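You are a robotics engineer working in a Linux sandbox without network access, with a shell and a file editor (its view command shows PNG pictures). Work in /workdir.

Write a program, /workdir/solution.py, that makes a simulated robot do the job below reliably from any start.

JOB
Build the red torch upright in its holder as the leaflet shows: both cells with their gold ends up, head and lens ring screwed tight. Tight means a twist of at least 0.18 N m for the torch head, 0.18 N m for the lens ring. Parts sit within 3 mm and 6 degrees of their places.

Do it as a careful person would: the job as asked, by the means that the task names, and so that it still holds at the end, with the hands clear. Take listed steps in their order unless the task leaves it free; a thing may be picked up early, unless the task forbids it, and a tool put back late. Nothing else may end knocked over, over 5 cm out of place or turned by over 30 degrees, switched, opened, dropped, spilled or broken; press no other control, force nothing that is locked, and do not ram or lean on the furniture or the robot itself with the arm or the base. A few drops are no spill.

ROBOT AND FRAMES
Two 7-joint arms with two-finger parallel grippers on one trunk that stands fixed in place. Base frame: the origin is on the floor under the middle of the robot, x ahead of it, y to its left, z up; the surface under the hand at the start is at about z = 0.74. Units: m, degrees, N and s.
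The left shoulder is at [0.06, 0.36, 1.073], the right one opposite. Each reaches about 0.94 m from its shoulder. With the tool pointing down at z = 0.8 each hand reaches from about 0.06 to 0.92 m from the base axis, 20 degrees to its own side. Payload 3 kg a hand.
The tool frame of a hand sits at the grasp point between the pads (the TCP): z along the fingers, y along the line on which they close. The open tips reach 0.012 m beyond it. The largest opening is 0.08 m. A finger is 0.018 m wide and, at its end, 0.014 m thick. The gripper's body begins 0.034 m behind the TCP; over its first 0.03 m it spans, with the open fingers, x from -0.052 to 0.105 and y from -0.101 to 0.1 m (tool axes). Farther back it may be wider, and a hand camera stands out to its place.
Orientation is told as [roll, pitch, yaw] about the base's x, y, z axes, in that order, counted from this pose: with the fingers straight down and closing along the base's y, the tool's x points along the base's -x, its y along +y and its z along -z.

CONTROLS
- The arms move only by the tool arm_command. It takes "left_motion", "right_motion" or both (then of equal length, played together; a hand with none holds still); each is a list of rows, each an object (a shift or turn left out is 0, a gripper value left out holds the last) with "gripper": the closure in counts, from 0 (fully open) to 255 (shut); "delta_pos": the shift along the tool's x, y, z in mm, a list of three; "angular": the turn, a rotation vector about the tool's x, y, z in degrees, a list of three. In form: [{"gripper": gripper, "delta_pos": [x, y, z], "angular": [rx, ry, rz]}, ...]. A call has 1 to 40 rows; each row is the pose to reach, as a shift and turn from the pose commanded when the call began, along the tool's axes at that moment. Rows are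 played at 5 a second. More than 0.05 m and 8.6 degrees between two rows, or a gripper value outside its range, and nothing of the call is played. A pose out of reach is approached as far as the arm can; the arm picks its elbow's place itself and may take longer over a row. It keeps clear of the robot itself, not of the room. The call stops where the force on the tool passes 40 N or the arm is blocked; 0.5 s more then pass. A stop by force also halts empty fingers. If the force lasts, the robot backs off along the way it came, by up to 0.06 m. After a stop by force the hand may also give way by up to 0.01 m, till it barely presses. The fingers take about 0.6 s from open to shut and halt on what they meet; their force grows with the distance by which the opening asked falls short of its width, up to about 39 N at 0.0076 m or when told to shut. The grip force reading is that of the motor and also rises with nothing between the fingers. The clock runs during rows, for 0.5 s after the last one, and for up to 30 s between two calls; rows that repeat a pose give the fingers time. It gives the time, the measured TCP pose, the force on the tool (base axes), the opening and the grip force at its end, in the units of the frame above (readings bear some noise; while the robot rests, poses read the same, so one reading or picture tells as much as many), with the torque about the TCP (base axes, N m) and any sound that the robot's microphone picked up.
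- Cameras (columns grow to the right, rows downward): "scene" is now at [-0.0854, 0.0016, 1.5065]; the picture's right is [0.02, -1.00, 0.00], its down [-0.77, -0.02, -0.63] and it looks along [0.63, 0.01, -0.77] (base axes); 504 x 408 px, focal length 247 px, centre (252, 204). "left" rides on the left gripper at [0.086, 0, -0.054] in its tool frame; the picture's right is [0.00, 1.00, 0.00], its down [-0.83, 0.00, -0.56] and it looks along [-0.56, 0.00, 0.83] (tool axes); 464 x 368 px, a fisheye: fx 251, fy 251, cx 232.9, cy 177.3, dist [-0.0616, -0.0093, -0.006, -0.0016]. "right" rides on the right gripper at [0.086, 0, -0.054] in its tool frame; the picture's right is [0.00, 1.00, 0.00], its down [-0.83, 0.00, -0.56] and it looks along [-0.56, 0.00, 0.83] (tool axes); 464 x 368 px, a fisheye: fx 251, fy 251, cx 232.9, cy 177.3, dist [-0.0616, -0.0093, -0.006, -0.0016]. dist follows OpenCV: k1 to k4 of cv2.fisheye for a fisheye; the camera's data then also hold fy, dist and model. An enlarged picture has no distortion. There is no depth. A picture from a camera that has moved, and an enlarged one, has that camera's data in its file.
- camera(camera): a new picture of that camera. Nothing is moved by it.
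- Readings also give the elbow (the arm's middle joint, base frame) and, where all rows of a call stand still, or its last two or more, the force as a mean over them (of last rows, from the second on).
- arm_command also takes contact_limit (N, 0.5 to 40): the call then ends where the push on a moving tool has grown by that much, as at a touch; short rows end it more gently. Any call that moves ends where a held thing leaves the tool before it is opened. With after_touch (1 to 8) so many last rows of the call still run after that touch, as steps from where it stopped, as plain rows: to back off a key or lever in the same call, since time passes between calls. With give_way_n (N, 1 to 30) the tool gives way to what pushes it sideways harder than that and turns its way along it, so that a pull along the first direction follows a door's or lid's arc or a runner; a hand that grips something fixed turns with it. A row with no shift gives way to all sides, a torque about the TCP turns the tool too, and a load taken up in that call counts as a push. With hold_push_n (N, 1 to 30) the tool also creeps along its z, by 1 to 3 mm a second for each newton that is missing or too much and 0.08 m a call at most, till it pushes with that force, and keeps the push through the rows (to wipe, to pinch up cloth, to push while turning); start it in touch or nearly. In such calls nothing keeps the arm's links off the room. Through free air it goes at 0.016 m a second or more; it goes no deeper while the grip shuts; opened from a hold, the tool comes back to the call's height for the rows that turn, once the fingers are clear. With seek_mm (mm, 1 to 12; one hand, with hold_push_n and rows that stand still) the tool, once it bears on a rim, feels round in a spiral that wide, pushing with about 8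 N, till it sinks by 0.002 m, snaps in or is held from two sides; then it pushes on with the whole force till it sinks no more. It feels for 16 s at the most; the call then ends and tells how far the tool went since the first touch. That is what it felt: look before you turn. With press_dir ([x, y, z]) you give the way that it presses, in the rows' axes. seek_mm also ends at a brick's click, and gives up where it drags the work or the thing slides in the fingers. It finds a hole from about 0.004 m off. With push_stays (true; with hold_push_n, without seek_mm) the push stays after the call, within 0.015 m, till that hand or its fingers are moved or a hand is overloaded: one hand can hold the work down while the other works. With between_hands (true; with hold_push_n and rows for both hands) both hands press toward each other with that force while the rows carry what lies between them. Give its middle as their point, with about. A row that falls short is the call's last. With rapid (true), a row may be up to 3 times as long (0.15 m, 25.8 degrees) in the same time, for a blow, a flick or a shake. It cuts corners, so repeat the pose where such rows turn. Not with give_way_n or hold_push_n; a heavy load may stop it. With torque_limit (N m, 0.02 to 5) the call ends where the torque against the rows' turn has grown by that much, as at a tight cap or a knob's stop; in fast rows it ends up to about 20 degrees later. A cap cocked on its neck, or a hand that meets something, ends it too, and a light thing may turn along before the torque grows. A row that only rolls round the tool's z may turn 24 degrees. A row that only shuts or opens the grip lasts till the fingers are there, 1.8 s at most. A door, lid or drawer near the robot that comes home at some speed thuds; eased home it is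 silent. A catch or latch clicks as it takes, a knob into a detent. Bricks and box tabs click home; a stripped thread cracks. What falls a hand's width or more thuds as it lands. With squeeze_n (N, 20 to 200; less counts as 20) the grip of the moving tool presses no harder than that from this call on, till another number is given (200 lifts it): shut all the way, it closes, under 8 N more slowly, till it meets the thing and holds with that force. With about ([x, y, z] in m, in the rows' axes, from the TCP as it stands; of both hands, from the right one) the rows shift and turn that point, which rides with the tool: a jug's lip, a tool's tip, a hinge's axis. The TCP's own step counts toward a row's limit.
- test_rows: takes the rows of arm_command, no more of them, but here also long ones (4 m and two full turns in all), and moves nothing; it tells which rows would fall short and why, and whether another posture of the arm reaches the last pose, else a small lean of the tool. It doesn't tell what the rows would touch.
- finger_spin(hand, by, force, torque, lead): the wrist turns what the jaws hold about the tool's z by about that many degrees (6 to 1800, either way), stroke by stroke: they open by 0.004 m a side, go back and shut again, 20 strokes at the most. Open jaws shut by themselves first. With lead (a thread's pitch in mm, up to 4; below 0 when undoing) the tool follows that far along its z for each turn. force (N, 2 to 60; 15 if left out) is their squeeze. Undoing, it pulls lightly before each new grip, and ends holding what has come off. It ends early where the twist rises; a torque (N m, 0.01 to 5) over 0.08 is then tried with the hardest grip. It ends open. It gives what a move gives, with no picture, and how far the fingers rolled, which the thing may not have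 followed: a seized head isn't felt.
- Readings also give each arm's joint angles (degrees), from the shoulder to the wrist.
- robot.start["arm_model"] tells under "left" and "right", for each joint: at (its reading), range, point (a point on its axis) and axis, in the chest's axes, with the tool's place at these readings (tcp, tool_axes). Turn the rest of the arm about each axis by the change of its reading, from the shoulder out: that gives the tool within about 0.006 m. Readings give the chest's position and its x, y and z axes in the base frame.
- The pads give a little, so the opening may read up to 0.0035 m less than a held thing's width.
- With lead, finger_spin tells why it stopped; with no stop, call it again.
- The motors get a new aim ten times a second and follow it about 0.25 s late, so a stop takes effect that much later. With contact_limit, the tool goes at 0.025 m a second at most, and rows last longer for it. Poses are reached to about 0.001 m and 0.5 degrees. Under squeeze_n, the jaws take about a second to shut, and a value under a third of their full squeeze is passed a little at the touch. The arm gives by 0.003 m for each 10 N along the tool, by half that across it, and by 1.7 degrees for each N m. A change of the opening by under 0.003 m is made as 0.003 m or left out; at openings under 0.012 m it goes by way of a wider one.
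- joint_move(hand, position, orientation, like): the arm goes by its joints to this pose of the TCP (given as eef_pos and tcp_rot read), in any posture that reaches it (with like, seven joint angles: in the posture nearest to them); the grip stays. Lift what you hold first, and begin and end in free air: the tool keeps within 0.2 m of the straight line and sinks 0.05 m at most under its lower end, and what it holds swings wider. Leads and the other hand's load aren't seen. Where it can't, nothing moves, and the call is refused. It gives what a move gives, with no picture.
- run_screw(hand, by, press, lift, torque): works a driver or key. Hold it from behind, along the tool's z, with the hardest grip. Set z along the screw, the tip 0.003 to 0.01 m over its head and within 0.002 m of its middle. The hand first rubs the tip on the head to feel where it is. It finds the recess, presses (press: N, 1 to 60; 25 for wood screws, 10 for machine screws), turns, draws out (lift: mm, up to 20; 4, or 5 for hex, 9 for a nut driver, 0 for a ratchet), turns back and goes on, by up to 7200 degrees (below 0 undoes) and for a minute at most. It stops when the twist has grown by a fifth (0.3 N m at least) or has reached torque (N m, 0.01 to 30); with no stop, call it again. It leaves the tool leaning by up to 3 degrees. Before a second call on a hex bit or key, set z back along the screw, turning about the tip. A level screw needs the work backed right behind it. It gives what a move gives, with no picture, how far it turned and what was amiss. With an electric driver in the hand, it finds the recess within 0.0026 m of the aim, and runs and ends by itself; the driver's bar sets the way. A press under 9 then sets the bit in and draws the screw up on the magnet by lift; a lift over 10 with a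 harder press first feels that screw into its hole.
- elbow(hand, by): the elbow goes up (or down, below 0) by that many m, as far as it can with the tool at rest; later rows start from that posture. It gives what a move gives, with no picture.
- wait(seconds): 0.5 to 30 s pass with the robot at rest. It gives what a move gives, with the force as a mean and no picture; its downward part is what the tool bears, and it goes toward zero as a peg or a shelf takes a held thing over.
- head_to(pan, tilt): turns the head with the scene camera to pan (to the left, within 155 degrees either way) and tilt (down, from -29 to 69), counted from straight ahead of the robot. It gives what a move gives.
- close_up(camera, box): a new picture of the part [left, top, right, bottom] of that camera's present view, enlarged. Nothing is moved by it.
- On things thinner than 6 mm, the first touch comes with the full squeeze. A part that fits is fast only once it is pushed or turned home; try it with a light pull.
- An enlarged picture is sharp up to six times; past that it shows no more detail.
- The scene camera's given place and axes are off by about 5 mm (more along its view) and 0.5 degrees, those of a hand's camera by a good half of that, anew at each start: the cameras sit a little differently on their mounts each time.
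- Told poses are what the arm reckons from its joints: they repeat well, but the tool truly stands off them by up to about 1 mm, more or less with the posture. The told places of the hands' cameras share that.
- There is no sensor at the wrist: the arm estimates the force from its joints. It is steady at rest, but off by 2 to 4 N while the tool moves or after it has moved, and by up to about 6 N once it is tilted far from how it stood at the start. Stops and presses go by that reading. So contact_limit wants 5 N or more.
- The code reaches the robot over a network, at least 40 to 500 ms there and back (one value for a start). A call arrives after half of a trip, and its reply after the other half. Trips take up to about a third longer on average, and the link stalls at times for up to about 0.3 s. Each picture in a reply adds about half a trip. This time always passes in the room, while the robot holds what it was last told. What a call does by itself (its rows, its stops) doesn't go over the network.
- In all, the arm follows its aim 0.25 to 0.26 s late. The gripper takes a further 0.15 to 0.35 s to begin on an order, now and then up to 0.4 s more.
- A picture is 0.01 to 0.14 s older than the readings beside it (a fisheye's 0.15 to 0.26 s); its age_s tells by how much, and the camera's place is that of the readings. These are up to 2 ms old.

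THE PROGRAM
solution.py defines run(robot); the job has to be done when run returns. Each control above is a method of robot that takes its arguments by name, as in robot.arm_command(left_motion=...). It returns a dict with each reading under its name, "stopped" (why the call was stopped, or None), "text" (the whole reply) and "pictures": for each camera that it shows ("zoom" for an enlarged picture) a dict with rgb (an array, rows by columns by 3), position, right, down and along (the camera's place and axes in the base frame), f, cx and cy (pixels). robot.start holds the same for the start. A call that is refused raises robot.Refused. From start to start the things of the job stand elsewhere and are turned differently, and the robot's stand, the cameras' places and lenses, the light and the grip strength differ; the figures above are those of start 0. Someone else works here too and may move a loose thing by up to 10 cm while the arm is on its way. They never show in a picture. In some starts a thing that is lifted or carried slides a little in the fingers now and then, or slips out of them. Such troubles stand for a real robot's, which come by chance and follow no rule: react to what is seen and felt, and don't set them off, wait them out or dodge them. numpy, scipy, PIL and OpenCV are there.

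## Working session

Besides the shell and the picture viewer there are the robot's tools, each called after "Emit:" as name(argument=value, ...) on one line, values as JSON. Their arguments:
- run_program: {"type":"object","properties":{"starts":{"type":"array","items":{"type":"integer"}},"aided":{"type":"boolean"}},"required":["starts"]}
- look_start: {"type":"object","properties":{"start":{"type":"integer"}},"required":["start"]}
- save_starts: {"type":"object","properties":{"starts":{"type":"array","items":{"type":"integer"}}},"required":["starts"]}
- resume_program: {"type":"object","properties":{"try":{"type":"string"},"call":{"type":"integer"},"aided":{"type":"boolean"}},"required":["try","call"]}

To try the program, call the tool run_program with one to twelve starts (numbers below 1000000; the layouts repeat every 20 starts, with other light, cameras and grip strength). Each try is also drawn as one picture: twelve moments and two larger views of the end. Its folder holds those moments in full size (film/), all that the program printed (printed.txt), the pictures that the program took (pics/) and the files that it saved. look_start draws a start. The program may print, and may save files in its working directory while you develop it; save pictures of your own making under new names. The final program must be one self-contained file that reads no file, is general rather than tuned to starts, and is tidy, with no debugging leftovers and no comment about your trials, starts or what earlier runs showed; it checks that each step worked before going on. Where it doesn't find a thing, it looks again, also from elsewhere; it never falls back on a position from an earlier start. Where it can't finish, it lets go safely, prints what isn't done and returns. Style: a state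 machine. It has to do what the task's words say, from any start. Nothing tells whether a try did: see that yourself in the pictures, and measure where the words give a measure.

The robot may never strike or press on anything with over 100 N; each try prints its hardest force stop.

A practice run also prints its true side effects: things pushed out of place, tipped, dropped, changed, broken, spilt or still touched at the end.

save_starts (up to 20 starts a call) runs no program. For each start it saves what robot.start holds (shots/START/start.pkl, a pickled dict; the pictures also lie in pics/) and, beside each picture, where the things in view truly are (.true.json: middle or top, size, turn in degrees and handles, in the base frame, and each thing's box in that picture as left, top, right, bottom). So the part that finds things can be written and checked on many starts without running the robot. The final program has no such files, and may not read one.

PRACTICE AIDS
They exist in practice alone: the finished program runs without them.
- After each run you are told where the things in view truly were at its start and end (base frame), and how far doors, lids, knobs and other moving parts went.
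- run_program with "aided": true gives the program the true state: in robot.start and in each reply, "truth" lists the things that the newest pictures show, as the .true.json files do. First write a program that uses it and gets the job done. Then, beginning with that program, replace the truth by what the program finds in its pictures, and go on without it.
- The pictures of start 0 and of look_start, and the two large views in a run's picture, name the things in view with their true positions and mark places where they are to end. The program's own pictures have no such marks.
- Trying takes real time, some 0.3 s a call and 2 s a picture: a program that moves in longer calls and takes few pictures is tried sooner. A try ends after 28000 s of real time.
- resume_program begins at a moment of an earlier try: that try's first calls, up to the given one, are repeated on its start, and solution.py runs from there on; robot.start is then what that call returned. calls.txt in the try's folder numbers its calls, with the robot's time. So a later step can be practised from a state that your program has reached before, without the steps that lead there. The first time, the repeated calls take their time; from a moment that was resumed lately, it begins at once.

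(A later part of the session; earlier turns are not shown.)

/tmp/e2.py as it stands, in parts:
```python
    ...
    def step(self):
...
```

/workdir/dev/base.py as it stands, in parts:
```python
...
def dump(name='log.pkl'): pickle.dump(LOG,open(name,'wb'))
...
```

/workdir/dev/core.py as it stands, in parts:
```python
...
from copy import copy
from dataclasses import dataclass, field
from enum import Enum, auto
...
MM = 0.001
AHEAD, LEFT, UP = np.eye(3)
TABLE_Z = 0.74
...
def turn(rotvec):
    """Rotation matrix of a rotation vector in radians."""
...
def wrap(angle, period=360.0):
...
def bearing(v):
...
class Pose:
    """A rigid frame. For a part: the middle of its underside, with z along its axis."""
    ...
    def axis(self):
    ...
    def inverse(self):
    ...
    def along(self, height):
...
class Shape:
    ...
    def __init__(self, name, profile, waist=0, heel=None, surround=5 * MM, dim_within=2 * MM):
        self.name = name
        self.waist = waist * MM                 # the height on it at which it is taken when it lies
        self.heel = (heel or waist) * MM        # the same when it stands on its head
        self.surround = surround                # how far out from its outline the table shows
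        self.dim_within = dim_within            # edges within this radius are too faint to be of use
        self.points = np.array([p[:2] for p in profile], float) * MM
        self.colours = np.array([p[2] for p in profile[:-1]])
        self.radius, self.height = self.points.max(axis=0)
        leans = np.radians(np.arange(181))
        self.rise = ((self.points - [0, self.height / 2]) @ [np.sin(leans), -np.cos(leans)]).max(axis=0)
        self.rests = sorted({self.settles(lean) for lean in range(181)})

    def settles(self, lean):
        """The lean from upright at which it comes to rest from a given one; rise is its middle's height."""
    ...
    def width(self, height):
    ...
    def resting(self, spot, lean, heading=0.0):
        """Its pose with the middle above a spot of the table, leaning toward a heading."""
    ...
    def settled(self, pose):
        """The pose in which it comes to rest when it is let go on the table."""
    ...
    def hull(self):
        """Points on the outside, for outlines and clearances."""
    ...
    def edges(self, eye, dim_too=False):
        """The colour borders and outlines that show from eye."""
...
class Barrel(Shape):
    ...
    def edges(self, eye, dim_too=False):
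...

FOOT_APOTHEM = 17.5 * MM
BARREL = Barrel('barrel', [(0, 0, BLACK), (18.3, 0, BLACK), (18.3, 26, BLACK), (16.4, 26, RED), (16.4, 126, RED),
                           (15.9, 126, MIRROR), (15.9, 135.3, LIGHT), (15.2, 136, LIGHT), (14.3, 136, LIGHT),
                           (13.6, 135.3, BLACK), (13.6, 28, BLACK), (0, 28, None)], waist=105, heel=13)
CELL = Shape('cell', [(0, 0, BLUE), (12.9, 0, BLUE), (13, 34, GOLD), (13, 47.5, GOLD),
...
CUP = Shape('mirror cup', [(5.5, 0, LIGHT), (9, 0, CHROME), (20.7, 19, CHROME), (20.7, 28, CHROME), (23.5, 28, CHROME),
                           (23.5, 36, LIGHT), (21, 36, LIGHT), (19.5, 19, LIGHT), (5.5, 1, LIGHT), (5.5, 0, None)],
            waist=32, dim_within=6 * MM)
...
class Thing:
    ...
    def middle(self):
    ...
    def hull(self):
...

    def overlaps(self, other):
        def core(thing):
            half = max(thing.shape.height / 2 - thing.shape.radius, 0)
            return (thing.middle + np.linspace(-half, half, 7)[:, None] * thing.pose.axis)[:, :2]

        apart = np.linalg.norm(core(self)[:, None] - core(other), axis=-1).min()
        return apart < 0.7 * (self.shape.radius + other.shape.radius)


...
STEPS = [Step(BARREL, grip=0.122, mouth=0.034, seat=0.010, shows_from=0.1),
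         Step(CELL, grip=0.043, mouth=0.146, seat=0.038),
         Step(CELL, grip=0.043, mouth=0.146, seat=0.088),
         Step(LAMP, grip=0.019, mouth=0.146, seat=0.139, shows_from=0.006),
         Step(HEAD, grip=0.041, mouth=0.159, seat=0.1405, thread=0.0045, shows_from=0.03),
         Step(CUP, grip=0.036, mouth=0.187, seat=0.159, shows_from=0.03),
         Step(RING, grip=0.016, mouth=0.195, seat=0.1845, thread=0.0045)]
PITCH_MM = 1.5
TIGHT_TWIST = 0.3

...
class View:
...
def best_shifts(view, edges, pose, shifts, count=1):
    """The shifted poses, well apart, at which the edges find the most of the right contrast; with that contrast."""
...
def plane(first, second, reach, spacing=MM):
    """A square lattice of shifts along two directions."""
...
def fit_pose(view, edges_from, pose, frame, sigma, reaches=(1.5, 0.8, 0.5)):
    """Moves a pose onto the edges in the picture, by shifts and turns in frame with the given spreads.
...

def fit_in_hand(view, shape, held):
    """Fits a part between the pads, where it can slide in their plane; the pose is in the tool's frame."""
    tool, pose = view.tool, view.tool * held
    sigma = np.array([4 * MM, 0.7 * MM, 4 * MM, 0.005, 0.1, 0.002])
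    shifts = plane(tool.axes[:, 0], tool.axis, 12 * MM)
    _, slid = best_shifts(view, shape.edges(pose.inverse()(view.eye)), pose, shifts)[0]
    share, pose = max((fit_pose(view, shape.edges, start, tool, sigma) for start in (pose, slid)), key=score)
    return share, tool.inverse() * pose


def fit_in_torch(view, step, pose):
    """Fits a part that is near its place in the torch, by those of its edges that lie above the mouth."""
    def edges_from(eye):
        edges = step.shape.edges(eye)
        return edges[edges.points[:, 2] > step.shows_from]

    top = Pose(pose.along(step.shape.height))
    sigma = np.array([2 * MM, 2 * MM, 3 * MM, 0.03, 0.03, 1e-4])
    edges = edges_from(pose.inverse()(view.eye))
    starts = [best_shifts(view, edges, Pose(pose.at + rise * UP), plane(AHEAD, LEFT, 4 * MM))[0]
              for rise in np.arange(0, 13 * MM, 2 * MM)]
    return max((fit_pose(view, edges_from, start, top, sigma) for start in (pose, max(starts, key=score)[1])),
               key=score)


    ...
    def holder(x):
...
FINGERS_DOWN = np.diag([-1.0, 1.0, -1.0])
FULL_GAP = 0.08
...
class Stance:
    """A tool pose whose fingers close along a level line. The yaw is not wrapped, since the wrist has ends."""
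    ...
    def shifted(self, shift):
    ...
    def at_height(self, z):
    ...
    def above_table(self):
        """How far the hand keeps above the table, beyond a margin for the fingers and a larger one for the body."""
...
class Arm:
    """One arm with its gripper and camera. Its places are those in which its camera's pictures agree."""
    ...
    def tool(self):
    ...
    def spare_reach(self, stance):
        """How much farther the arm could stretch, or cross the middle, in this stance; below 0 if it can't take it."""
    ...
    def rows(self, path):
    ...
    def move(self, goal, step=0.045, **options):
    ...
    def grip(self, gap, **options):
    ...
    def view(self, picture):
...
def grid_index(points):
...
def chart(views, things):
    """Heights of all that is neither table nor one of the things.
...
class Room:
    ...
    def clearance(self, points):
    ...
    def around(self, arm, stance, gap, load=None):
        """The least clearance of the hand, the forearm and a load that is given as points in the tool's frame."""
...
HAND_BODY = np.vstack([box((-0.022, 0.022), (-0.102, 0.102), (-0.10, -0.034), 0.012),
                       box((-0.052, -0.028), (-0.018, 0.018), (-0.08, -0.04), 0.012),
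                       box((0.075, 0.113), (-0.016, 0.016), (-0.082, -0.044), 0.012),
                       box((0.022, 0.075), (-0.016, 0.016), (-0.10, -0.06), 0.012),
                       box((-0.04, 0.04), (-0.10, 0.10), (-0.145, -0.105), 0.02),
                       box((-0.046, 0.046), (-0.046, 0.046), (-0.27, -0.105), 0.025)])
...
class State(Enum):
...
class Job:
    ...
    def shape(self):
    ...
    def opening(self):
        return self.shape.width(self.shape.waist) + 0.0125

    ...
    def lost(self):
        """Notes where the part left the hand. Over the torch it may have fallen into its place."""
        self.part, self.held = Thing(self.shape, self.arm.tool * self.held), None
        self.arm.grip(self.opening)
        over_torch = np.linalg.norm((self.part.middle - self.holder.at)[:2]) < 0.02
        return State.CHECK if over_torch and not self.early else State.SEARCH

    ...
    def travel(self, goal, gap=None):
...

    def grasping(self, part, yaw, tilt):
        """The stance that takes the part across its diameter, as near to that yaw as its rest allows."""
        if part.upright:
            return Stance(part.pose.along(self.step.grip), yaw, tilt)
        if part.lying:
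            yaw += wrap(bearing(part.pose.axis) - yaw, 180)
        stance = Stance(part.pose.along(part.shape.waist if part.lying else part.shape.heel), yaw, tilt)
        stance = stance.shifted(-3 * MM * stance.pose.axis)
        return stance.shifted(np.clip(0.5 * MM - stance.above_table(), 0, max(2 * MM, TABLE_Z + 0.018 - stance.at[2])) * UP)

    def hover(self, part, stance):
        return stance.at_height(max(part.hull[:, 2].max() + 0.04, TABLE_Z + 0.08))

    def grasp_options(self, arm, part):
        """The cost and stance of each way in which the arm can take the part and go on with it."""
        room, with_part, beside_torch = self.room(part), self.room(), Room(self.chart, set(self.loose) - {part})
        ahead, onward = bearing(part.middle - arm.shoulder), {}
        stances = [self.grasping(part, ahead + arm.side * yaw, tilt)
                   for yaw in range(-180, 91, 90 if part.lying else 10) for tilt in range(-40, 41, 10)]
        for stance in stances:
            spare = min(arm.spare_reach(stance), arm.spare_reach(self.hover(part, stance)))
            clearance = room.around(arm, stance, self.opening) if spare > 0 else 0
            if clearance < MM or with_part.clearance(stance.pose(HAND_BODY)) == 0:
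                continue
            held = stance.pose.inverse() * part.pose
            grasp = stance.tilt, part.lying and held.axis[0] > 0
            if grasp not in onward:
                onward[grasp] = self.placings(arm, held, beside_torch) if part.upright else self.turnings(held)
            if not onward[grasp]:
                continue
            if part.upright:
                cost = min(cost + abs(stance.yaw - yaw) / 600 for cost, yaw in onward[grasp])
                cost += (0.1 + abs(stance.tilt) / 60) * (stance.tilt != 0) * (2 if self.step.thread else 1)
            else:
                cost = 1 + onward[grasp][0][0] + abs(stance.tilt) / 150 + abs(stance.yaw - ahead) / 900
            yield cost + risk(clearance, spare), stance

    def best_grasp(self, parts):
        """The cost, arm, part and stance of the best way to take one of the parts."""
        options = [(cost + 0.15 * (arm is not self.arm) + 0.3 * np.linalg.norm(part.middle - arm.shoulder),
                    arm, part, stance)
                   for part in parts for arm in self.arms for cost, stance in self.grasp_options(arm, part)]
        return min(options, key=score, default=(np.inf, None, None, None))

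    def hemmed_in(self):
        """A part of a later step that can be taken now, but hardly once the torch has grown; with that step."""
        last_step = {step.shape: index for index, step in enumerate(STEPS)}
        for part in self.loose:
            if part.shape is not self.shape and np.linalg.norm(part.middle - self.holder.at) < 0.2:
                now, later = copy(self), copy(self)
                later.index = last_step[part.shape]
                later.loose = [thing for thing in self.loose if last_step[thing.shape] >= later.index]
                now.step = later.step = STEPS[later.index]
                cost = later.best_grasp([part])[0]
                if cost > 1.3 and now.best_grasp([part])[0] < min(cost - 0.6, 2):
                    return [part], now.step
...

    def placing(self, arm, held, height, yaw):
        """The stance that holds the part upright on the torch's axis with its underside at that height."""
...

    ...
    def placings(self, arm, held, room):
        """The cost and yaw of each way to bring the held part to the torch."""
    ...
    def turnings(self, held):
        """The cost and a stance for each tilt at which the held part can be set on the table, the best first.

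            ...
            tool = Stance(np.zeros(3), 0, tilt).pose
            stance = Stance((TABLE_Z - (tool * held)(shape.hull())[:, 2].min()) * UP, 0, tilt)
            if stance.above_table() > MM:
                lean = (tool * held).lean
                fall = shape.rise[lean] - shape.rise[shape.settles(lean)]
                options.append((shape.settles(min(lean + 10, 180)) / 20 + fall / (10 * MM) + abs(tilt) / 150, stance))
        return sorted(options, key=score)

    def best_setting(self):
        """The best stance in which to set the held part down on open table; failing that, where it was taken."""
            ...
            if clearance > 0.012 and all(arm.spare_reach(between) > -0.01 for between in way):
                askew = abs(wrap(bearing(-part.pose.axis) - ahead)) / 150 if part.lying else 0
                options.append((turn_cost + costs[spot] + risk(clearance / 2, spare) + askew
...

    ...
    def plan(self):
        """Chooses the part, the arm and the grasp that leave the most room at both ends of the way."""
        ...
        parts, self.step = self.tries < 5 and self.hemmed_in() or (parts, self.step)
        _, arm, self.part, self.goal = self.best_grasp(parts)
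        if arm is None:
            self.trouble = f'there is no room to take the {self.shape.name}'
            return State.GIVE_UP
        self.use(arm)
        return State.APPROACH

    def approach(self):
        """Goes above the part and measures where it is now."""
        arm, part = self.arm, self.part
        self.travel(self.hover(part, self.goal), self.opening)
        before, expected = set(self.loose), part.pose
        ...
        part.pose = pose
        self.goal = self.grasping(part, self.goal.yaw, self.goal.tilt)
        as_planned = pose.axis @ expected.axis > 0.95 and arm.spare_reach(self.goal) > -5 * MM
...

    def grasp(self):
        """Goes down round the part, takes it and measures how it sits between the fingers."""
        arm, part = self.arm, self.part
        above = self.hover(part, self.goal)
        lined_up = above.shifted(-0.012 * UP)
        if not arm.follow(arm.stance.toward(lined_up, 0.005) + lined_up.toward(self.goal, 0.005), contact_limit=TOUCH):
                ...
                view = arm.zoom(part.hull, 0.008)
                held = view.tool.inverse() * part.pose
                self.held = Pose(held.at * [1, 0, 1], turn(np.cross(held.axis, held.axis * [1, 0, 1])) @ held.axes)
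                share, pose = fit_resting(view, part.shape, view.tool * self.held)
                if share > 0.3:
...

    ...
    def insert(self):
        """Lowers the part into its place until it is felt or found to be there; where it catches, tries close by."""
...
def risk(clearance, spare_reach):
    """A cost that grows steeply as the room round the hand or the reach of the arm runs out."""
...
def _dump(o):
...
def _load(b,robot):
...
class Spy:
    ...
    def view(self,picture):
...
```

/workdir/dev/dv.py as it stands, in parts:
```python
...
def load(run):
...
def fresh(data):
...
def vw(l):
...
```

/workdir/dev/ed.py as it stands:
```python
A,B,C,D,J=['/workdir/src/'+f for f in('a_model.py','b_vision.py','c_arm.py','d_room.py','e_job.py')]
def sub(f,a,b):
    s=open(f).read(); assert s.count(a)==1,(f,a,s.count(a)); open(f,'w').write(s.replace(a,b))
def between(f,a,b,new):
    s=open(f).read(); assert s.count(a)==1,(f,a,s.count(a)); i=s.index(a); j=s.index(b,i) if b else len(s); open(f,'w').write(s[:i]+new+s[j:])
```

```bash
cd /workdir && python3 dev/ev2.py 021_start14 | grep -v "stock\|truth" | awk '/lens ring/&&!s{s=1} s' | cut -c1-150 | head -48
```

```text
275 633s SEARCH->PLAN  <lens ring [ 0.793 -0.185  0.749] 180 0.93>
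275 633s PLAN->APPROACH lens ring right at [ 0.792  -0.1847  0.7556] yaw 23 tilt -10 clear 36 spare 51
279 640s APPROACH->GRASP  share 0.85 moved 1.0 lean 180
283 648s GRASP->SET_DOWN gap 0.0546 held [-0.6 -0.3 -2.1] ax [9.9 0. ] share 0.75
287 658s SET_DOWN->PLAN  to [ 0.616 -0.156  0.757] yaw 50 tilt -8 lean 178
287 658s PLAN->APPROACH lens ring right at [ 0.6157 -0.156   0.754 ] yaw 20 tilt 0 clear 50 spare 179
291 662s APPROACH->GRASP  share 0.83 moved 1.1 lean 180
295 671s GRASP->SET_DOWN gap 0.0558 held [ 0.4 -0.  -4.5] ax [-0.  0.] share 0.87
[296 674s arm_command] stopped in row 4 (right hand): the held thing left the tool p[0.6162, -0.1557, 0.8155]
297 675s SET_DOWN->SEARCH  to [ 0.617 -0.155  0.755] yaw 20 tilt 4 lean 176
301 681s SEARCH->PLAN  <lens ring [ 0.614 -0.157  0.749] 180 0.89>
301 681s PLAN->APPROACH lens ring right at [ 0.6142 -0.1572  0.754 ] yaw 20 tilt 0 clear 48 spare 181
305 688s APPROACH->GRASP  share 0.84 moved 0.9 lean 180
309 697s GRASP->SET_DOWN gap 0.0554 held [-0.3 -0.2 -3.5] ax [-0.1  0. ] share 0.88
313 705s SET_DOWN->PLAN  to [ 0.616 -0.156  0.755] yaw 20 tilt 0 lean 180
313 705s PLAN->APPROACH lens ring right at [ 0.6166 -0.1555  0.754 ] yaw 20 tilt 0 clear 50 spare 178
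317 709s APPROACH->GRASP  share 0.88 moved 0.5 lean 180
321 718s GRASP->SET_DOWN gap 0.0558 held [ 0.  -0.3 -4.3] ax [-0. -0.] share 0.87
325 727s SET_DOWN->PLAN  to [ 0.617 -0.155  0.756] yaw 20 tilt 4 lean 176
325 727s PLAN->APPROACH lens ring right at [ 0.6162 -0.156   0.754 ] yaw 20 tilt 0 clear 50 spare 178
329 730s APPROACH->GRASP  share 0.83 moved 1.9 lean 180
333 739s GRASP->SET_DOWN gap 0.055 held [-0.1 -0.  -4.6] ax [-0. -0.] share 0.82
337 748s SET_DOWN->PLAN  to [ 0.617 -0.156  0.755] yaw 20 tilt 4 lean 176
337 748s PLAN->APPROACH lens ring right at [ 0.6156 -0.1563  0.754 ] yaw 20 tilt 0 clear 50 spare 179
341 751s APPROACH->GRASP  share 0.84 moved 0.4 lean 180
345 760s GRASP->SET_DOWN gap 0.055 held [-0.3  0.1 -3.9] ax [ 0.1 -0. ] share 0.84
349 768s SET_DOWN->PLAN  to [ 0.616 -0.156  0.755] yaw 20 tilt 2 lean 178
349 768s PLAN->APPROACH lens ring right at [ 0.6164 -0.1559  0.754 ] yaw 20 tilt 0 clear 50 spare 178
353 772s APPROACH->GRASP  share 0.81 moved 0.8 lean 180
357 781s GRASP->SET_DOWN gap 0.055 held [-0.8  0.1 -3.6] ax [-0. -0.] share 0.81
361 790s SET_DOWN->PLAN  to [ 0.616 -0.156  0.755] yaw 20 tilt 2 lean 178
361 790s PLAN->APPROACH lens ring right at [ 0.6158 -0.1556  0.754 ] yaw 20 tilt 0 clear 50 spare 179
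365 793s APPROACH->GRASP  share 0.82 moved 0.2 lean 180
369 802s GRASP->SET_DOWN gap 0.055 held [-0.3  0.1 -4.3] ax [ 0.3 -0. ] share 0.84
373 810s SET_DOWN->PLAN  to [ 0.617 -0.156  0.756] yaw 20 tilt 4 lean 176
373 810s PLAN->APPROACH lens ring right at [ 0.616  -0.1562  0.754 ] yaw 20 tilt 0 clear 50 spare 179
377 814s APPROACH->GRASP  share 0.85 moved 0.3 lean 180
381 823s GRASP->SET_DOWN gap 0.055 held [-0.8  0.1 -3.6] ax [-0. -0.] share 0.81
385 832s SET_DOWN->PLAN  to [ 0.616 -0.156  0.755] yaw 20 tilt 2 lean 178
385 832s PLAN->APPROACH lens ring right at [ 0.6161 -0.1567  0.754 ] yaw 20 tilt 0 clear 50 spare 179
389 836s APPROACH->GRASP  share 0.83 moved 0.3 lean 180
393 845s GRASP->SET_DOWN gap 0.055 held [ 0.1  0.1 -3.7] ax [-0.  0.] share 0.89
397 853s SET_DOWN->PLAN  to [ 0.617 -0.156  0.755] yaw 20 tilt 2 lean 178
397 853s PLAN->APPROACH lens ring right at [ 0.6161 -0.1557  0.754 ] yaw 20 tilt 0 clear 50 spare 178
401 856s APPROACH->GRASP  share 0.84 moved 1.1 lean 180
405 865s GRASP->SET_DOWN gap 0.055 held [ 0.4  0.1 -4.1] ax [ 0. -0.] share 0.86
409 874s SET_DOWN->PLAN  to [ 0.617 -0.156  0.756] yaw 20 tilt 4 lean 176
409 874s PLAN->APPROACH lens ring right at [ 0.6163 -0.1561  0.754 ] yaw 20 tilt 0 clear 50 spare 178
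```

```bash
cd /workdir && python3 dev/ev2.py 021_start14 | grep -v "stock\|truth" | awk '/DROP mirror/{s=1} /lens ring/{s=0} s' | cut -c1-150 | head -24;  echo; python3 dev/ev2.py 021_start9 | grep -v "stock\|truth" | awk '/DROP lens/{s=1} s' | cut -c1-150 | head -12; grep -h "leant\|out of reach\|other arm\|fell short\|blocked" runs/021*/dbg.txt | cut -c1-200 | head
```

```text
DROP mirror cup h 0.026 tilt 36
205 499s SEARCH->PLAN  <mirror cup [ 0.563 -0.212  0.757] 58 0.79>
205 499s PLAN->APPROACH mirror cup right at [ 0.5554 -0.2204  0.7672] yaw 47 tilt 20 clear 15 spare 194
209 507s APPROACH->GRASP  share 0.85 moved 0.5 lean 58
213 515s GRASP->SET_DOWN gap 0.046 held [-30.5   0.2   9.6] ax [56.1 -0.5] share 0.89
217 524s SET_DOWN->PLAN  to [ 0.575 -0.16   0.767] yaw 21 tilt 20 lean 58
217 524s PLAN->APPROACH mirror cup right at [ 0.5733 -0.1601  0.7676] yaw 22 tilt 0 clear 38 spare 222
221 528s APPROACH->GRASP  share 0.87 moved 2.1 lean 59
225 538s GRASP->SET_DOWN gap 0.0452 held [-27.4  -0.3  19.2] ax [49.7  0.4] share 0.98
229 549s SET_DOWN->PLAN  to [ 0.551 -0.185  0.773] yaw 109 tilt 60 lean 0
229 549s PLAN->APPROACH mirror cup right at [ 0.5521 -0.1875  0.776 ] yaw 49 tilt 0 clear 32 spare 252
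233 555s APPROACH->PLAN  share 0.73 moved 18.6 lean 59
233 555s PLAN->APPROACH mirror cup right at [ 0.5483 -0.1762  0.7669] yaw 108 tilt 30 clear 76 spare 216
237 562s APPROACH->GRASP  share 0.69 moved 0.5 lean 60
241 570s GRASP->SET_DOWN gap 0.0452 held [16.7 -0.4 30.5] ax [-30.6   0.5] share 0.94
245 580s SET_DOWN->PLAN  to [ 0.579 -0.152  0.776] yaw 141 tilt -18 lean 14
245 580s PLAN->APPROACH mirror cup right at [ 0.5844 -0.1559  0.776 ] yaw 31 tilt 0 clear 49 spare 212
249 586s APPROACH->GRASP  share 0.93 moved 0.2 lean 0
253 594s GRASP->CARRY gap 0.046 held [-0.1 -0.1 36. ] ax [0.1 0. ] share 1.00
258 607s INSERT->CHECK  slide [-0.1 -0.1  0.1] [0.  0.1 0. ] 0.74 z 164.3
[270 628s arm_command] heard: thud | stopped in row 11 (right hand): the held thing left the tool p[0.7483, -0.136, 0.962]
271 629s CARRY->SEARCH

DROP lens ring h 0.050 tilt 35
215 491s SEARCH->PLAN  <lens ring [ 0.539 -0.269  0.749] 0 0.71>
215 491s PLAN->APPROACH lens ring right at [ 0.5392 -0.2693  0.756 ] yaw 31 tilt 0 clear 56 spare 280
219 499s APPROACH->GRASP  share 0.82 moved 1.6 lean 0
223 507s GRASP->CARRY gap 0.0545 held [-0.2  0.2 15.7] ax [0. 0.] share 0.92
227 517s INSERT->SCREW  slide [ 0.6 -0.2 -0.5] [-0.7 -0.  -0. ] 0.90 z 184.4
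   [62 104s arm_command] right hand out of reach, approached as far as the arm can: row 3 (row 3: the arm is stretched; short by 0.003 m and 5.0 degrees) p[0.6287, 0.1128, 0.7928] F[0.6, 0.9, -2.5]
   [89 176s arm_command] right hand out of reach, approached as far as the arm can: row 4 (row 4: the arm is stretched; short by 0.004 m and 6.0 degrees) p[0.6269, 0.0964, 0.7957] F[-1.5, -1.4, -0.1]
   [46 105s arm_command] left hand out of reach, approached as far as the arm can: row 6 (row 6: the arm is stretched; short by 0.006 m and 7.0 degrees) p[0.7119, 0.2267, 0.892] F[3.1, 0.4, -0.6]
```

```bash
cd /workdir && cat > dev/t_mc.py <<'EOF'
"""Monte Carlo of the recovery planner: python3 dev/t_mc.py SEED N"""
import sys; sys.path.insert(0,'/workdir/dev')
from dv import *
import os
cv2.setNumThreads(1)
RUNS={**{s:'018' for s in(2,5,6,8,11,13)},**{s:'021' for s in(0,1,3,4,9,10,14,15,16,17,18,19)},7:'020',12:'020'}
if not os.path.exists('dev/layouts.pkl'):
    L={}
    for s,r in RUNS.items():
        d=load(f'{r}_start{s}'); st={k:v for k,v in d['start'].items() if k!='truth'}
        st['pictures']={h:{k:(v if k!='rgb' else v[:2,:2]) for k,v in p.items()} for h,p in st['pictures'].items()}
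        old=core._load(next(x for x in d['snap'] if x[1]=='PLAN')[2],None)
        L[s]=st,core._dump(dict(chart=old['chart'].astype(np.float32),holder=old['holder'],loose=old['loose'],holders=[a.holder for a in old['arms']]))
    pickle.dump(L,open('dev/layouts.pkl','wb'))
L=pickle.load(open('dev/layouts.pkl','rb'))
Arm.stance=property(lambda a:a.fake)
def job(s):
    j=fresh(dict(start=L[s][0],rec=[])); o=core._load(L[s][1],None); j.chart,j.holder,j.loose=o['chart'],o['holder'],o['loose']
    for a,h in zip(j.arms,o['holders']): a.holder=h; a.fake=Stance(np.array([.6,.34*a.side,1.08]))
    j.use=lambda a:setattr(j,'arm',a); return j
def play(j,log,stop=None):
    """Runs PLAN until the part of the step can be carried"""
    j.tries=0
    for k in range(7):
        if j.plan() is not State.APPROACH: log.append('NOROOM '+j.shape.name[:4]); return False
        a,p,g=j.arm,j.part,j.goal; log.append(f'{"*"*j.early}{p.shape.name[:4]}{p.pose.lean} {a.hand[0]}{a.side*(g.yaw-bearing(g.at-a.shoulder)):.0f}/{g.tilt:.0f}')
        if p.upright and not j.early: return True
        pose=p.pose
        if p.lying: pose=p.shape.resting(p.middle,pose.lean,bearing(pose.axis)+wrap(g.yaw-bearing(pose.axis),180)); pose.at=pose.at+(g.at-pose.at)@g.pose.axes[:,1]*g.pose.axes[:,1]
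        a.fake=g; j.held=g.pose.inverse()*pose; j.loose=[t for t in j.loose if t is not p]
        s=j.best_setting(); log[-1]+=f'>{a.side*(s.yaw-bearing(s.at-a.shoulder)):.0f}/{s.tilt:.0f}' if s is not g else '>BACK'
        j.loose.append(Thing(p.shape,p.shape.settled(s.pose*j.held))); j.held=None; a.fake=s
    log.append('LOOP'); return False
def case(seed):
    rng=np.random.default_rng(seed); s=seed%20; index=int(rng.integers(7)); j=job(s)
    for i in range(index+1):
        j.index=i; log=[]
        if i<index and not any(np.linalg.norm(t.middle-j.holder.at)<.11 for t in j.loose):
            j.loose.remove(next(t for t in j.loose if t.shape is STEPS[i].shape)); continue
        assert play(j,log),(s,i,log); part=j.part; j.loose.remove(part)
    room=j.room(); sh=part.shape
    while True:
        u=rng.random(); lean=0 if u<.1 else rng.choice([r for r in sh.rests if (25<r<150)==(u<.78 or sh is BARREL) and r])
        t=Thing(sh,sh.resting(part.middle+np.r_[rng.normal(0,.035,2),0],int(lean),rng.uniform(0,360)))
        if room.clearance(t.hull)>0 and (j.chart[grid_index(t.hull)]==0).all(): break
    j.loose.append(t); return j,t,s,index
if __name__=='__main__':
    seeds=range(int(sys.argv[1]),int(sys.argv[2])) if sys.argv[1]!='s' else map(int,sys.argv[2:]); res=[]
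    for seed in seeds:
        j,t,s,index=case(seed); log=[]; t0=time.time(); ok=play(j,log)
        print(seed,'ok ' if ok else 'BAD',len(log),f'L{s} i{index} rel{((t.middle-j.holder.at)[:2]*100).round()} {time.time()-t0:.0f}s',' | '.join(log),flush=True)
EOF
export OMP_NUM_THREADS=1 OPENBLAS_NUM_THREADS=1; python3 dev/t_mc.py 0 1 && (timeout 500 python3 dev/t_mc.py 1 60 > /tmp/mc1.txt 2>&1 & timeout 500 python3 dev/t_mc.py 60 120 > /tmp/mc2.txt 2>&1; wait); cat /tmp/mc?.txt | awk '{print $2,$3}' | sort | uniq -c; grep -h NOROOM /tmp/mc?.txt | cut -c1-150
```

```text
0 0s PLAN->APPROACH mirror cup left at [0.5145 0.0433 0.776 ] yaw -25 tilt 0 clear 35 spare 204
0 0s PLAN->APPROACH mirror cup right at [0.5411 0.037  0.7674] yaw 113 tilt 20 clear 4 spare 83
0 0s PLAN->APPROACH mirror cup right at [0.488 0.004 0.776] yaw 30 tilt 0 clear 52 spare 163
0 ok  2 L0 i5 rel[-9.  2.] 2s mirr58 r-73/20>-91/62 | mirr0 r10/0
    543 0s PLAN->APPROACH
     12 0s PLAN->GIVE_UP
     11 BAD 1
      1 BAD 2
     14 BAD 8
     23 ok 1
     53 ok 2
     12 ok 3
8 BAD 1 L8 i5 rel[ 6. -6.] 0s NOROOM mirr
11 BAD 2 L11 i0 rel[-12.  -6.] 4s *mirr0 r10/-10>30/-10 | NOROOM barr
18 BAD 1 L18 i6 rel[ -8. -28.] 0s NOROOM lens
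22 BAD 1 L2 i5 rel[-14. -50.] 1s NOROOM mirr
34 BAD 1 L14 i0 rel[15. 19.] 3s NOROOM barr
47 BAD 1 L7 i0 rel[-2.  9.] 3s NOROOM barr
70 BAD 1 L10 i4 rel[-12.   3.] 1s NOROOM head
82 BAD 1 L2 i5 rel[ -6. -52.] 1s NOROOM mirr
85 BAD 1 L5 i4 rel[ 12. -29.] 1s NOROOM head
91 BAD 1 L11 i5 rel[7. 7.] 0s NOROOM mirr
97 BAD 1 L17 i0 rel[10. 10.] 3s NOROOM barr
101 BAD 1 L1 i2 rel[ 9. -6.] 2s NOROOM cell
```

```bash
cd /workdir && cat > /tmp/e3.py <<'EOF'
import sys; sys.path.insert(0,'/workdir/dev')
from ed import *
sub(A,"waist=105, heel=13)","waist=105, heel=45)")
sub(A,"self.heel = (heel or waist) * MM        # the same when it stands on its head","self.heel = (heel or waist) * MM        # another such height, at its lower end")
sub(A,'''    def overlaps(self, other):''','''    def skew(self, stance):
        """How far closing fingers turn it on the table."""
        return wrap(stance.yaw - bearing(self.pose.axis), 180) if self.lying else 0.0

    def opening(self, stance):
        """The opening at which the fingers go down on both sides of it."""
        skew = np.radians(abs(self.skew(stance)))
        return (self.shape.width(self.shape.waist) + 0.024 * np.sin(skew)) / np.cos(skew) + PLAY

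    def held_in(self, stance):
        """Its pose in the tool's frame once the fingers have closed on it."""
        held = replace(stance, yaw=stance.yaw - self.skew(stance)).pose.inverse() * self.pose
        return Pose(held.at * [1, 0, 1], held.axes)

    def overlaps(self, other):''')
sub(A,"from dataclasses import dataclass, field","from dataclasses import dataclass, field, replace")
sub(A,"FOOT_APOTHEM = 17.5 * MM\n","PLAY = 12.5 * MM\nFOOT_APOTHEM = 17.5 * MM\n")
sub(J,"return self.shape.width(self.shape.waist) + 0.0125","return self.shape.width(self.shape.waist) + PLAY")
between(J,"    def grasping(self, part, yaw, tilt):","    def hover(self",'''    def grasps(self, part, yaws):
        """Stances that take the part across its diameter. One that lies may be met askew, or at its other end."""
        if part.upright:
            return [Stance(part.pose.along(self.step.grip), *turned) for turned in product(yaws, range(-40, 41, 10))]
        heights = {part.shape.heel}
        if part.lying:
            heights.add(part.shape.waist)
            yaws = [yaw + wrap(bearing(part.pose.axis) - yaw, 180) + skew
                    for yaw in yaws[::9] for skew in range(-30, 31, 10)]
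        stances = []
        for height, yaw, tilt in product(heights, np.unique(np.round(yaws, 3)), (-45, -35, *range(-25, 30, 5), 35, 45)):
            stance = Stance(part.pose.along(height), yaw, tilt)
            stance = stance.shifted(-3 * MM * stance.pose.axis)
            most = max(2 * MM, TABLE_Z + 0.018 - stance.at[2])
            stances.append(stance.shifted(np.clip(0.5 * MM - stance.above_table(), 0, most) * UP))
        return [stance for stance in stances if stance.above_table() > 0 and part.opening(stance) < FULL_GAP]

''')
between(J,"        stances = [self.grasping(part, ahead","    def best_grasp(self",'''        for stance in self.grasps(part, ahead + arm.side * np.arange(-180, 91, 10)):
            spare = min(arm.spare_reach(stance), arm.spare_reach(self.hover(part, stance)))
            clearance = room.around(arm, stance, part.opening(stance)) if spare > 0 else 0
            if clearance < MM or with_part.clearance(stance.pose(HAND_BODY)) == 0:
                continue
            held = part.held_in(stance)
            grasp = *held.at.round(3), *held.axis.round(2)
            if grasp not in onward:
                onward[grasp] = self.placings(arm, held, beside_torch) if part.upright else self.turnings(held)
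            if not onward[grasp]:
                continue
            if part.upright:
                cost = min(cost + abs(stance.yaw - yaw) / 600 for cost, yaw in onward[grasp])
                cost += (0.1 + abs(stance.tilt) / 60) * (stance.tilt != 0) * (2 if self.step.thread else 1)
            else:
                cost = 1 + onward[grasp][0][0] + abs(stance.tilt) / 150 + abs(stance.yaw - ahead) / 900
                cost += (part.skew(stance) / 20) ** 2
            yield cost + risk(clearance, spare), stance

''')
between(J,"            stance = Stance((TABLE_Z - (tool * held)(shape.hull())","        return sorted(options, key=score)",'''            stance = Stance((TABLE_Z - (tool * held)(shape.hull())[:, 2].min()) * UP, 0, tilt)
            short = max(MM - stance.above_table(), 0)
            if short < 6 * MM:
                lean = (tool * held).lean
                fall = shape.rise[lean] - shape.rise[shape.settles(lean)] + 2 * short
                cost = shape.settles(min(lean + 10, 180)) / 20 + fall / (10 * MM) + abs(tilt) / 150
                options.append((cost, stance.shifted(short * UP)))
''')
sub(J,"askew = abs(wrap(bearing(-part.pose.axis) - ahead)) / 150 if part.lying else 0","askew = abs(wrap(bearing(-part.pose.axis) - ahead + 90 * arm.side)) / 100 if part.lying else 0")
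sub(J,"self.travel(self.hover(part, self.goal), self.opening)","self.travel(self.hover(part, self.goal), part.opening(self.goal))")
between(J,"        self.goal = self.grasping(part, self.goal.yaw","    def grasp(self)",'''        height = (self.goal.at - expected.at) @ expected.axis
        self.goal = self.goal.shifted((pose.along(height) - expected.along(height)) * [1, 1, 0])
        as_planned = pose.axis @ expected.axis > 0.995 and arm.spare_reach(self.goal) > -5 * MM
        return State.GRASP if as_planned and self.room(part).around(arm, self.goal, arm.gap) > 0 else State.PLAN

''')
between(J,"                held = view.tool.inverse() * part.pose\n","                share, pose = fit_resting",'''                self.held = part.held_in(arm.stance)
''')
sub(J,"        above = self.hover(part, self.goal)\n","        above, opening = self.hover(part, self.goal), arm.gap\n")
sub(J,"            arm.grip(self.opening)\n        arm.move(arm.stance.at_height(above.at[2]), 0.02)","            arm.grip(opening)\n        arm.move(arm.stance.at_height(above.at[2]), 0.02)")
sub(J,"""        _, arm, self.part, self.goal = self.best_grasp(parts)
        if arm is None:
""","""        _, arm, self.part, self.goal = self.best_grasp(parts)
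        for neighbour in self.neighbours(parts) if arm is None else ():
            self.step = STEPS[LAST_STEP[neighbour.shape]]
            _, arm, self.part, self.goal = self.best_grasp([neighbour])
            if arm is not None:
                break
        if arm is None:
""")
sub(J,"        last_step = {step.shape: index for index, step in enumerate(STEPS)}\n","")
s=open(J).read().replace("last_step[","LAST_STEP["); open(J,'w').write(s)
sub(A,"PITCH_MM = 1.5\n","LAST_STEP = {step.shape: index for index, step in enumerate(STEPS)}\nPITCH_MM = 1.5\n")
sub(J,"    def placing(self, arm, held, height, yaw):",'''    def neighbours(self, parts):
        """The other parts that may be in the way of a hand at these, the nearest first."""
        others = [(min(np.linalg.norm(thing.middle - part.middle) for part in parts), thing)
                  for thing in self.loose if thing not in parts]
        return [thing for distance, thing in sorted(others, key=score) if distance < 0.15]

    def placing(self, arm, held, height, yaw):''')
EOF
python3 /tmp/e3.py && python3 dev/build.py && python3 - <<'EOF'
import sys; sys.path.insert(0,'/workdir/dev')
from ed import *
f='dev/t_mc.py'
sub(f,"        L[s]=st,","        if s==2: old['loose']=[t for t in old['loose'] if t.shape is not CUP]+[Thing(CUP,CUP.resting(np.array(t['centre']),0)) for t in d['start']['truth'] if 'cup' in t['name']]\n        L[s]=st,")
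between(f,"        pose=p.pose\n","j.loose=[t for t in j.loose if t is not p]","        a.fake=g; j.held=p.held_in(g); log[-1]+=f's{p.skew(g):.0f}'*(abs(p.skew(g))>1); ")
sub(f,"Arm.stance=property","core._say=lambda *a:None\nArm.stance=property")
EOF
rm dev/layouts.pkl; cat > dev/mc.sh <<'EOF'
export OMP_NUM_THREADS=1 OPENBLAS_NUM_THREADS=1; cd /workdir
[ -f dev/layouts.pkl ] || python3 dev/t_mc.py 0 0
timeout 560 python3 dev/t_mc.py $1 $2 > /tmp/mc1.txt 2>&1 & timeout 560 python3 dev/t_mc.py $2 $3 > /tmp/mc2.txt 2>&1; wait
cat /tmp/mc?.txt | awk '{print $2,$3}' | sort | uniq -c | tr '\n' ';'; echo; grep -h "BAD\|Error" /tmp/mc?.txt | cut -c1-170
EOF
bash dev/mc.sh 0 60 120
```

```text
      4  ;      4 "/workdir/dev/t_mc.py", line;      2 (most recent;      2 can't multiply;      2 j.held=p.held_in(g); log[-1]+=f's{p.skew(g):.0f}'*(abs(p.skew(g))>1);;      2 log=[]; t0=time.time();;      1 ok 1;
TypeError: can't multiply sequence by non-int of type 'numpy.bool'
TypeError: can't multiply sequence by non-int of type 'numpy.bool'
```

```bash
cd /workdir && sed -i "s/\*(abs(p.skew(g))>1)/*int(abs(p.skew(g))>1)/" dev/t_mc.py && bash dev/mc.sh 0 60 120
```

```text
      3 BAD 1;      2 BAD 2;      1 BAD 3;      7 BAD 8;     23 ok 1;     63 ok 2;     18 ok 3;
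1 BAD 8 L1 i3 rel[ 9. 11.] 9s lamp180 l40/0>30/0 | lamp180 l-0/-5>-0/0 | lamp180 l-0/-5>-0/0 | lamp180 l-0/-5>-0/0 | lamp180 l-0/-5>-0/0 | lamp180 l-0/-5>-0/0 | lamp180 l
18 BAD 1 L18 i6 rel[ -8. -28.] 0s NOROOM lens
34 BAD 2 L14 i0 rel[15. 19.] 6s *lamp0 l0/0>0/0 | NOROOM barr
58 BAD 8 L18 i3 rel[ 0. 12.] 8s lamp180 l-30/-15>-30/-2 | lamp180 l-0/-5>-0/0 | lamp180 l-0/-5>-0/0 | lamp180 l-0/-5>-0/0 | lamp180 l-0/-5>-0/0 | lamp180 l-0/-5>-0/0 | la
59 BAD 1 L19 i5 rel[17.  3.] 1s NOROOM mirr
63 BAD 8 L3 i3 rel[-10. -13.] 7s lamp180 r0/5>-0/2 | lamp180 r-0/5>-0/2 | lamp180 r-0/5>-0/2 | lamp180 r-0/5>-0/2 | lamp180 r-0/5>-0/2 | lamp180 r-0/5>-0/2 | lamp180 r-0/
68 BAD 8 L8 i3 rel[-3. 12.] 10s lamp180 l-60/-5>-60/0 | lamp180 l0/-5>0/0 | lamp180 l0/-5>0/0 | lamp180 l0/-5>0/0 | lamp180 l0/-5>0/0 | lamp180 l0/-5>0/0 | lamp180 l0/-5>
76 BAD 8 L16 i3 rel[-7. 35.] 12s lamp180 l0/5>-0/0 | lamp180 l0/-5>0/0 | lamp180 l0/-5>0/0 | lamp180 l0/-5>0/0 | lamp180 l0/-5>0/0 | lamp180 l0/-5>0/0 | lamp180 l0/-5>0/0
91 BAD 1 L11 i5 rel[7. 7.] 1s NOROOM mirr
95 BAD 8 L15 i3 rel[12. 10.] 12s lamp180 l30/-5>0/0 | lamp180 l0/-5>0/0 | lamp180 l0/-5>0/0 | lamp180 l0/-5>0/0 | lamp180 l0/-5>0/0 | lamp180 l0/-5>0/0 | lamp180 l0/-5>0/
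97 BAD 3 L17 i0 rel[10. 10.] 10s *cell0 l0/-20>-60/-20 | *mirr0 l-20/-20>-30/-6 | NOROOM barr
101 BAD 2 L1 i2 rel[ 9. -6.] 5s *mirr0 l-110/-10>-120/-10 | NOROOM cell
109 BAD 8 L9 i3 rel[10.  6.] 11s lamp180 l30/-10>0/0 | lamp180 l-0/5>-0/0 | lamp180 l-0/5>-0/0 | lamp180 l-0/5>-0/0 | lamp180 l-0/5>-0/0 | lamp180 l-0/5>-0/0 | lamp180 l-
```

```bash
cd /workdir && cat > dev/t_any.py <<'EOF'
import sys; sys.path.insert(0,'/workdir/dev')
from t_mc import *
for seed in map(int,sys.argv[1:]):
    j,t,s,index=case(seed); room=j.room(t); best=[]; why={}
    for a in j.arms:
        for yaw in bearing(t.middle-a.shoulder)+a.side*np.arange(-180,91,10):
            for tilt in range(-50,51,5):
                st=Stance(t.middle.copy(),yaw,tilt); st=st.shifted(max(0,MM-st.above_table())*UP)
                y=(t.hull-st.at)@st.pose.axes[:,1]; gap=min(np.abs(y).max()*2+.008,.08)
                sp=min(a.spare_reach(st),a.spare_reach(j.hover(t,st)))
                if sp>0 and st.at[2]<t.middle[2]+.008: best.append((room.around(a,st,gap),a.hand,round(a.side*(yaw-bearing(t.middle-a.shoulder))),tilt,round(sp,3),round(t.skew(st))))
    best.sort(reverse=True); print(seed,t.shape.name,t.pose.lean,sum(b[0]>.002 for b in best),[(round(b[0],3),*b[1:]) for b in best[:3]])
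EOF
python3 dev/t_any.py 18 59 91 101 34 97
```

```text
18 lens ring 90 62 [(0.027, 'right', -90, 50, np.float64(0.177), -78), (0.027, 'right', -90, 45, np.float64(0.185), -78), (0.027, 'right', -90, 40, np.float64(0.192), -78)]
59 mirror cup 180 0 [(0.0, 'right', 70, -15, np.float64(0.001), 0), (0.0, 'right', 70, -20, np.float64(0.004), 0), (0.0, 'right', 70, -25, np.float64(0.005), 0)]
91 mirror cup 180 1 [(0.002, 'left', -70, -30, np.float64(0.011), 0), (0.0, 'right', 80, -15, np.float64(0.0), 0), (0.0, 'right', 80, -20, np.float64(0.0), 0)]
101 cell 90 13 [(0.008, 'right', 30, -5, np.float64(0.073), 67), (0.008, 'right', 20, -5, np.float64(0.074), 77), (0.006, 'right', 30, 0, np.float64(0.059), 67)]
34 barrel 91 13 [(0.014, 'left', -10, -25, np.float64(0.056), 66), (0.011, 'left', 10, -25, np.float64(0.056), 86), (0.01, 'left', 10, -20, np.float64(0.047), 86)]
97 barrel 91 0 [(0.0, 'left', 30, -30, np.float64(0.007), -58), (0.0, 'left', 20, -25, np.float64(0.004), -68), (0.0, 'left', 20, -30, np.float64(0.012), -68)]
```

```bash
cd /workdir && cat > dev/t_tr.py <<'EOF'
"""Truth trace: python3 dev/t_tr.py RUN NAME N0 N1"""
import sys; sys.path.insert(0,'/workdir/dev')
from dv import *
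d=load(sys.argv[1])
for n,name,kw,r in d['rec']:
    if int(sys.argv[3])<=n<=int(sys.argv[4]):
        h=next((k[:-7] for k in kw if k.endswith('_motion')),kw.get('hand'))
        print(n,name,h and (r[h+'_eef_pos'],r[h+'_tcp_rot'],r[h+'_finger_gap'],r[h+'_ft_force']),[(np.round(t['centre'],4).tolist(),round(t['tilt'],1)) for t in r.get('truth') or [] if sys.argv[2] in t['name']])
EOF
python3 dev/t_tr.py 021_start14 cup 222 230; python3 dev/t_tr.py 021_start14 cup 241 245; python3 dev/t_tr.py 021_start0 cell 134 138
```

```text
222 arm_command ([0.5712, -0.1524, 0.7667], [0.2, 0.1, 12.4], 0.0601, [-2.4, -1.1, -0.6]) [([0.583, -0.15, 0.757], 59)]
223 arm_command ([0.5713, -0.1525, 0.7664], [0.2, 0.1, 12.4], 0.0452, [-2.5, -1.1, -0.5]) [([0.583, -0.15, 0.757], 59)]
224 wait None [([0.583, -0.15, 0.757], 59)]
225 close_up None [([0.583, -0.15, 0.757], 59)]
226 arm_command ([0.5514, -0.1835, 0.788], [0.2, 60.0, 109.5], 0.0449, [-2.0, -2.4, 1.6]) [([0.557, -0.199, 0.768], 26)]
227 arm_command ([0.5514, -0.1832, 0.7802], [0.2, 59.9, 109.5], 0.0449, [-2.7, -2.0, 0.7]) [([0.557, -0.199, 0.76], 26)]
228 arm_command ([0.5515, -0.1833, 0.7802], [0.2, 60.0, 109.5], 0.0597, [-2.7, -2.0, 0.8]) [([0.553, -0.187, 0.757], 59)]
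229 arm_command ([0.5509, -0.1838, 0.8406], [-0.7, 59.9, 108.7], 0.0597, [-1.5, -1.1, 0.2]) [([0.553, -0.187, 0.757], 59)]
230 arm_command ([0.5519, -0.1864, 0.8186], [-0.3, 0.1, 49.0], 0.0597, [-2.5, -1.4, -0.3]) [([0.553, -0.187, 0.757], 59)]
241 close_up None [([0.553, -0.187, 0.757], 59)]
242 arm_command ([0.5789, -0.1509, 0.7903], [-0.1, -17.9, 141.1], 0.0452, [-0.9, -2.1, -1.3]) [([0.581, -0.152, 0.775], 12)]
243 arm_command ([0.5793, -0.1506, 0.775], [-0.1, -17.9, 141.1], 0.0452, [0.5, 0.6, 2.3]) [([0.582, -0.152, 0.759], 12)]
244 arm_command ([0.579, -0.1507, 0.7747], [0.1, -18.1, 141.3], 0.0593, [0.4, -0.7, 0.9]) [([0.585, -0.154, 0.758], 0)]
245 arm_command ([0.5791, -0.1508, 0.8344], [0.2, -18.1, 141.3], 0.0593, [-3.1, 0.1, 1.0]) [([0.585, -0.154, 0.758], 0)]
134 close_up None [([0.485, -0.092, 0.753], 90), ([0.63, 0.03, 0.803], 0)]
135 arm_command ([0.6169, 0.3913, 0.8018], [0.1, 70.3, -87.4], 0.0255, [-0.8, 4.7, -1.6]) [([0.617, 0.393, 0.784], 10), ([0.63, 0.03, 0.803], 0)]
136 arm_command ([0.6162, 0.3916, 0.784], [-0.1, 69.8, -87.0], 0.0255, [-1.1, 5.7, 1.9]) [([0.616, 0.393, 0.767], 10), ([0.63, 0.03, 0.803], 0)]
137 arm_command ([0.6161, 0.3916, 0.783], [-0.1, 69.9, -87.0], 0.0384, [0.5, 4.4, -1.5]) [([0.616, 0.388, 0.765], 0), ([0.63, 0.03, 0.803], 0)]
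138 arm_command ([0.6158, 0.3917, 0.8426], [-0.2, 69.8, -87.2], 0.0384, [-0.1, 4.0, -1.4]) [([0.616, 0.388, 0.765], 0), ([0.63, 0.03, 0.803], 0)]
```

```bash
cd /workdir && cat > dev/t_slide.py <<'EOF'
"""In-hand slides by truth: python3 dev/t_slide.py PREFIX"""
import sys; sys.path.insert(0,'/workdir/dev')
from dv import *
for f in sorted(glob.glob(f'runs/{sys.argv[1]}*/log.pkl')):
    d=pickle.load(open(f,'rb')); first=None; cnt=0
    for n,name,kw,r in d['rec']:
        if name!='arm_command' or len([k for k in kw if k.endswith('_motion')])!=1: continue
        h=next(k[:-7] for k in kw if k.endswith('_motion')); rows=kw[h+'_motion']
        T=Pose(np.array(r[h+'_eef_pos']),Rotation.from_euler('xyz',r[h+'_tcp_rot'],degrees=True).as_matrix()@FINGERS_DOWN)
        if 'gripper' in rows[0] and rows[0]['gripper']<255 or 'left the' in (r['stopped'] or ''): first=None; continue
        if not r.get('truth'): continue
        t=min(r['truth'],key=lambda t:np.linalg.norm(t['centre']-T.at)); m=T.inverse()(np.array(t['centre']))
        if 'squeeze_n' in kw: first=(t['name'],m,t['tilt']); cnt+=1; continue
        if first:
            ts=[t for t in r['truth'] if t['name']==first[0]]
            if not ts: continue
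            t=min(ts,key=lambda t:np.linalg.norm(t['centre']-T.at)); m=T.inverse()(np.array(t['centre']))
            if 2*MM<np.linalg.norm((m-first[1])[::2])<.04: print(f.split('/')[1],n,t['name'],'lean0',first[2],'now',t['tilt'],'pitch',r[h+'_tcp_rot'][1],'from',(first[1]*1e3).round(),'by',((m-first[1])*1e3).round(1),(r['stopped'] or '')[:20]); first=None
EOF
python3 dev/t_slide.py 02 | cut -c1-170;python3 dev/t_slide.py 018 | cut -c1-170
```

```text
021_start14 226 mirror cup lean0 59 now 26 pitch 60.0 from [-12.  -0.   9.] by [ 2.9 -0.1 14.9] 
021_start14 322 lens ring lean0 180 now 180 pitch 4.1 from [1. 1. 4.] by [-1.1 -0.2 16.6] 
021_start14 394 lens ring lean0 180 now 180 pitch 2.0 from [2. 0. 4.] by [-1.  -0.4 16.2] 
021_start16 46 torch barrel lean0 0 now 31 pitch 36.7 from [ 1.  0. 54.] by [-5.2 -0.8  0. ] 
```

```bash
cd /workdir && cat > /tmp/e4.py <<'EOF'
import sys; sys.path.insert(0,'/workdir/dev')
from ed import *
between(B,"def fit_in_hand(","def fit_in_torch(",'''def fit_in_hand(view, shape, held):
    """Fits a part between the pads, where it can slide and swing in their plane; the pose is in the tool's frame."""
    tool = view.tool
    sigma = np.array([4 * MM, 0.7 * MM, 4 * MM, 0.005, 0.1, 0.002])
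    shifts = plane(tool.axes[:, 0], tool.axis, 16 * MM)
    swung = [tool * Pose(np.zeros(3), turn(np.radians(a) * LEFT)) * held for a in range(-30, 31, 6)]
    slid = sorted((best_shifts(view, shape.edges(pose.inverse()(view.eye)), pose, shifts)[0] for pose in swung),
                  key=score)
    unmoved, *others = (fit_pose(view, shape.edges, start, tool, sigma)
                        for start in [tool * held] + [pose for _, pose in slid[-3:]])
    moved = max(others, key=score)
    share, pose = moved if moved[0] > 1.15 * unmoved[0] else unmoved
    return share, tool.inverse() * pose


''')
EOF
python3 /tmp/e4.py; python3 dev/build.py; cat > dev/t_sl2.py <<'EOF'
import sys; sys.path.insert(0,'/workdir/dev')
from dv import *
rng=np.random.default_rng(0); R={}
for f in sorted(glob.glob('runs/020*/log.pkl')+glob.glob('runs/021_start[19]*/log.pkl')):
    d=pickle.load(open(f,'rb'))
    for l in d['log']:
        if l['state']!='INSERT': continue
        v=vw(l); sh=STEPS[l['index']].shape; held=Pose(*l['held']); t0=time.time()
        s0,p0=fit_in_hand(v,sh,held); dt=time.time()-t0
        a=rng.uniform(-25,25)*rng.random(); dz=rng.uniform(0,.012)
        prior=Pose(np.zeros(3),turn(np.radians(a)*LEFT))*Pose(p0.at-dz*UP,p0.axes)
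        s1,p1=fit_in_hand(v,sh,prior)
        e=lambda p,q:(np.linalg.norm(p.at-q.at)*1e3,np.degrees(np.linalg.norm(p.axis-q.axis)))
        R.setdefault(sh.name,[]).append((*e(p0,held),*e(p1,p0),a,dz*1e3,s1/s0))
for k,r in R.items():
    r=np.array(r); bad=(r[:,2]>1.5)|(r[:,3]>3); print(k,len(r),'plain max',r[:,:2].max(0).round(1),'bad',r[bad][:,2:].round(1).tolist())
print(dt)
EOF
python3 dev/t_sl2.py
```

```text
barrel 11 plain max [0.6 1. ] bad [[2.8, 1.8, 3.4, 0.6, 1.0], [2.6, 1.0, -3.6, 7.5, 0.8]]
cell 19 plain max [2.4 1. ] bad []
lamp insert 7 plain max [0.6 0.3] bad []
head 6 plain max [1.1 0.5] bad []
mirror cup 5 plain max [0.7 1. ] bad [[7.7, 45.3, 13.9, 3.2, 0.6]]
lens ring 4 plain max [1.1 0.6] bad []
0.24988460540771484
```

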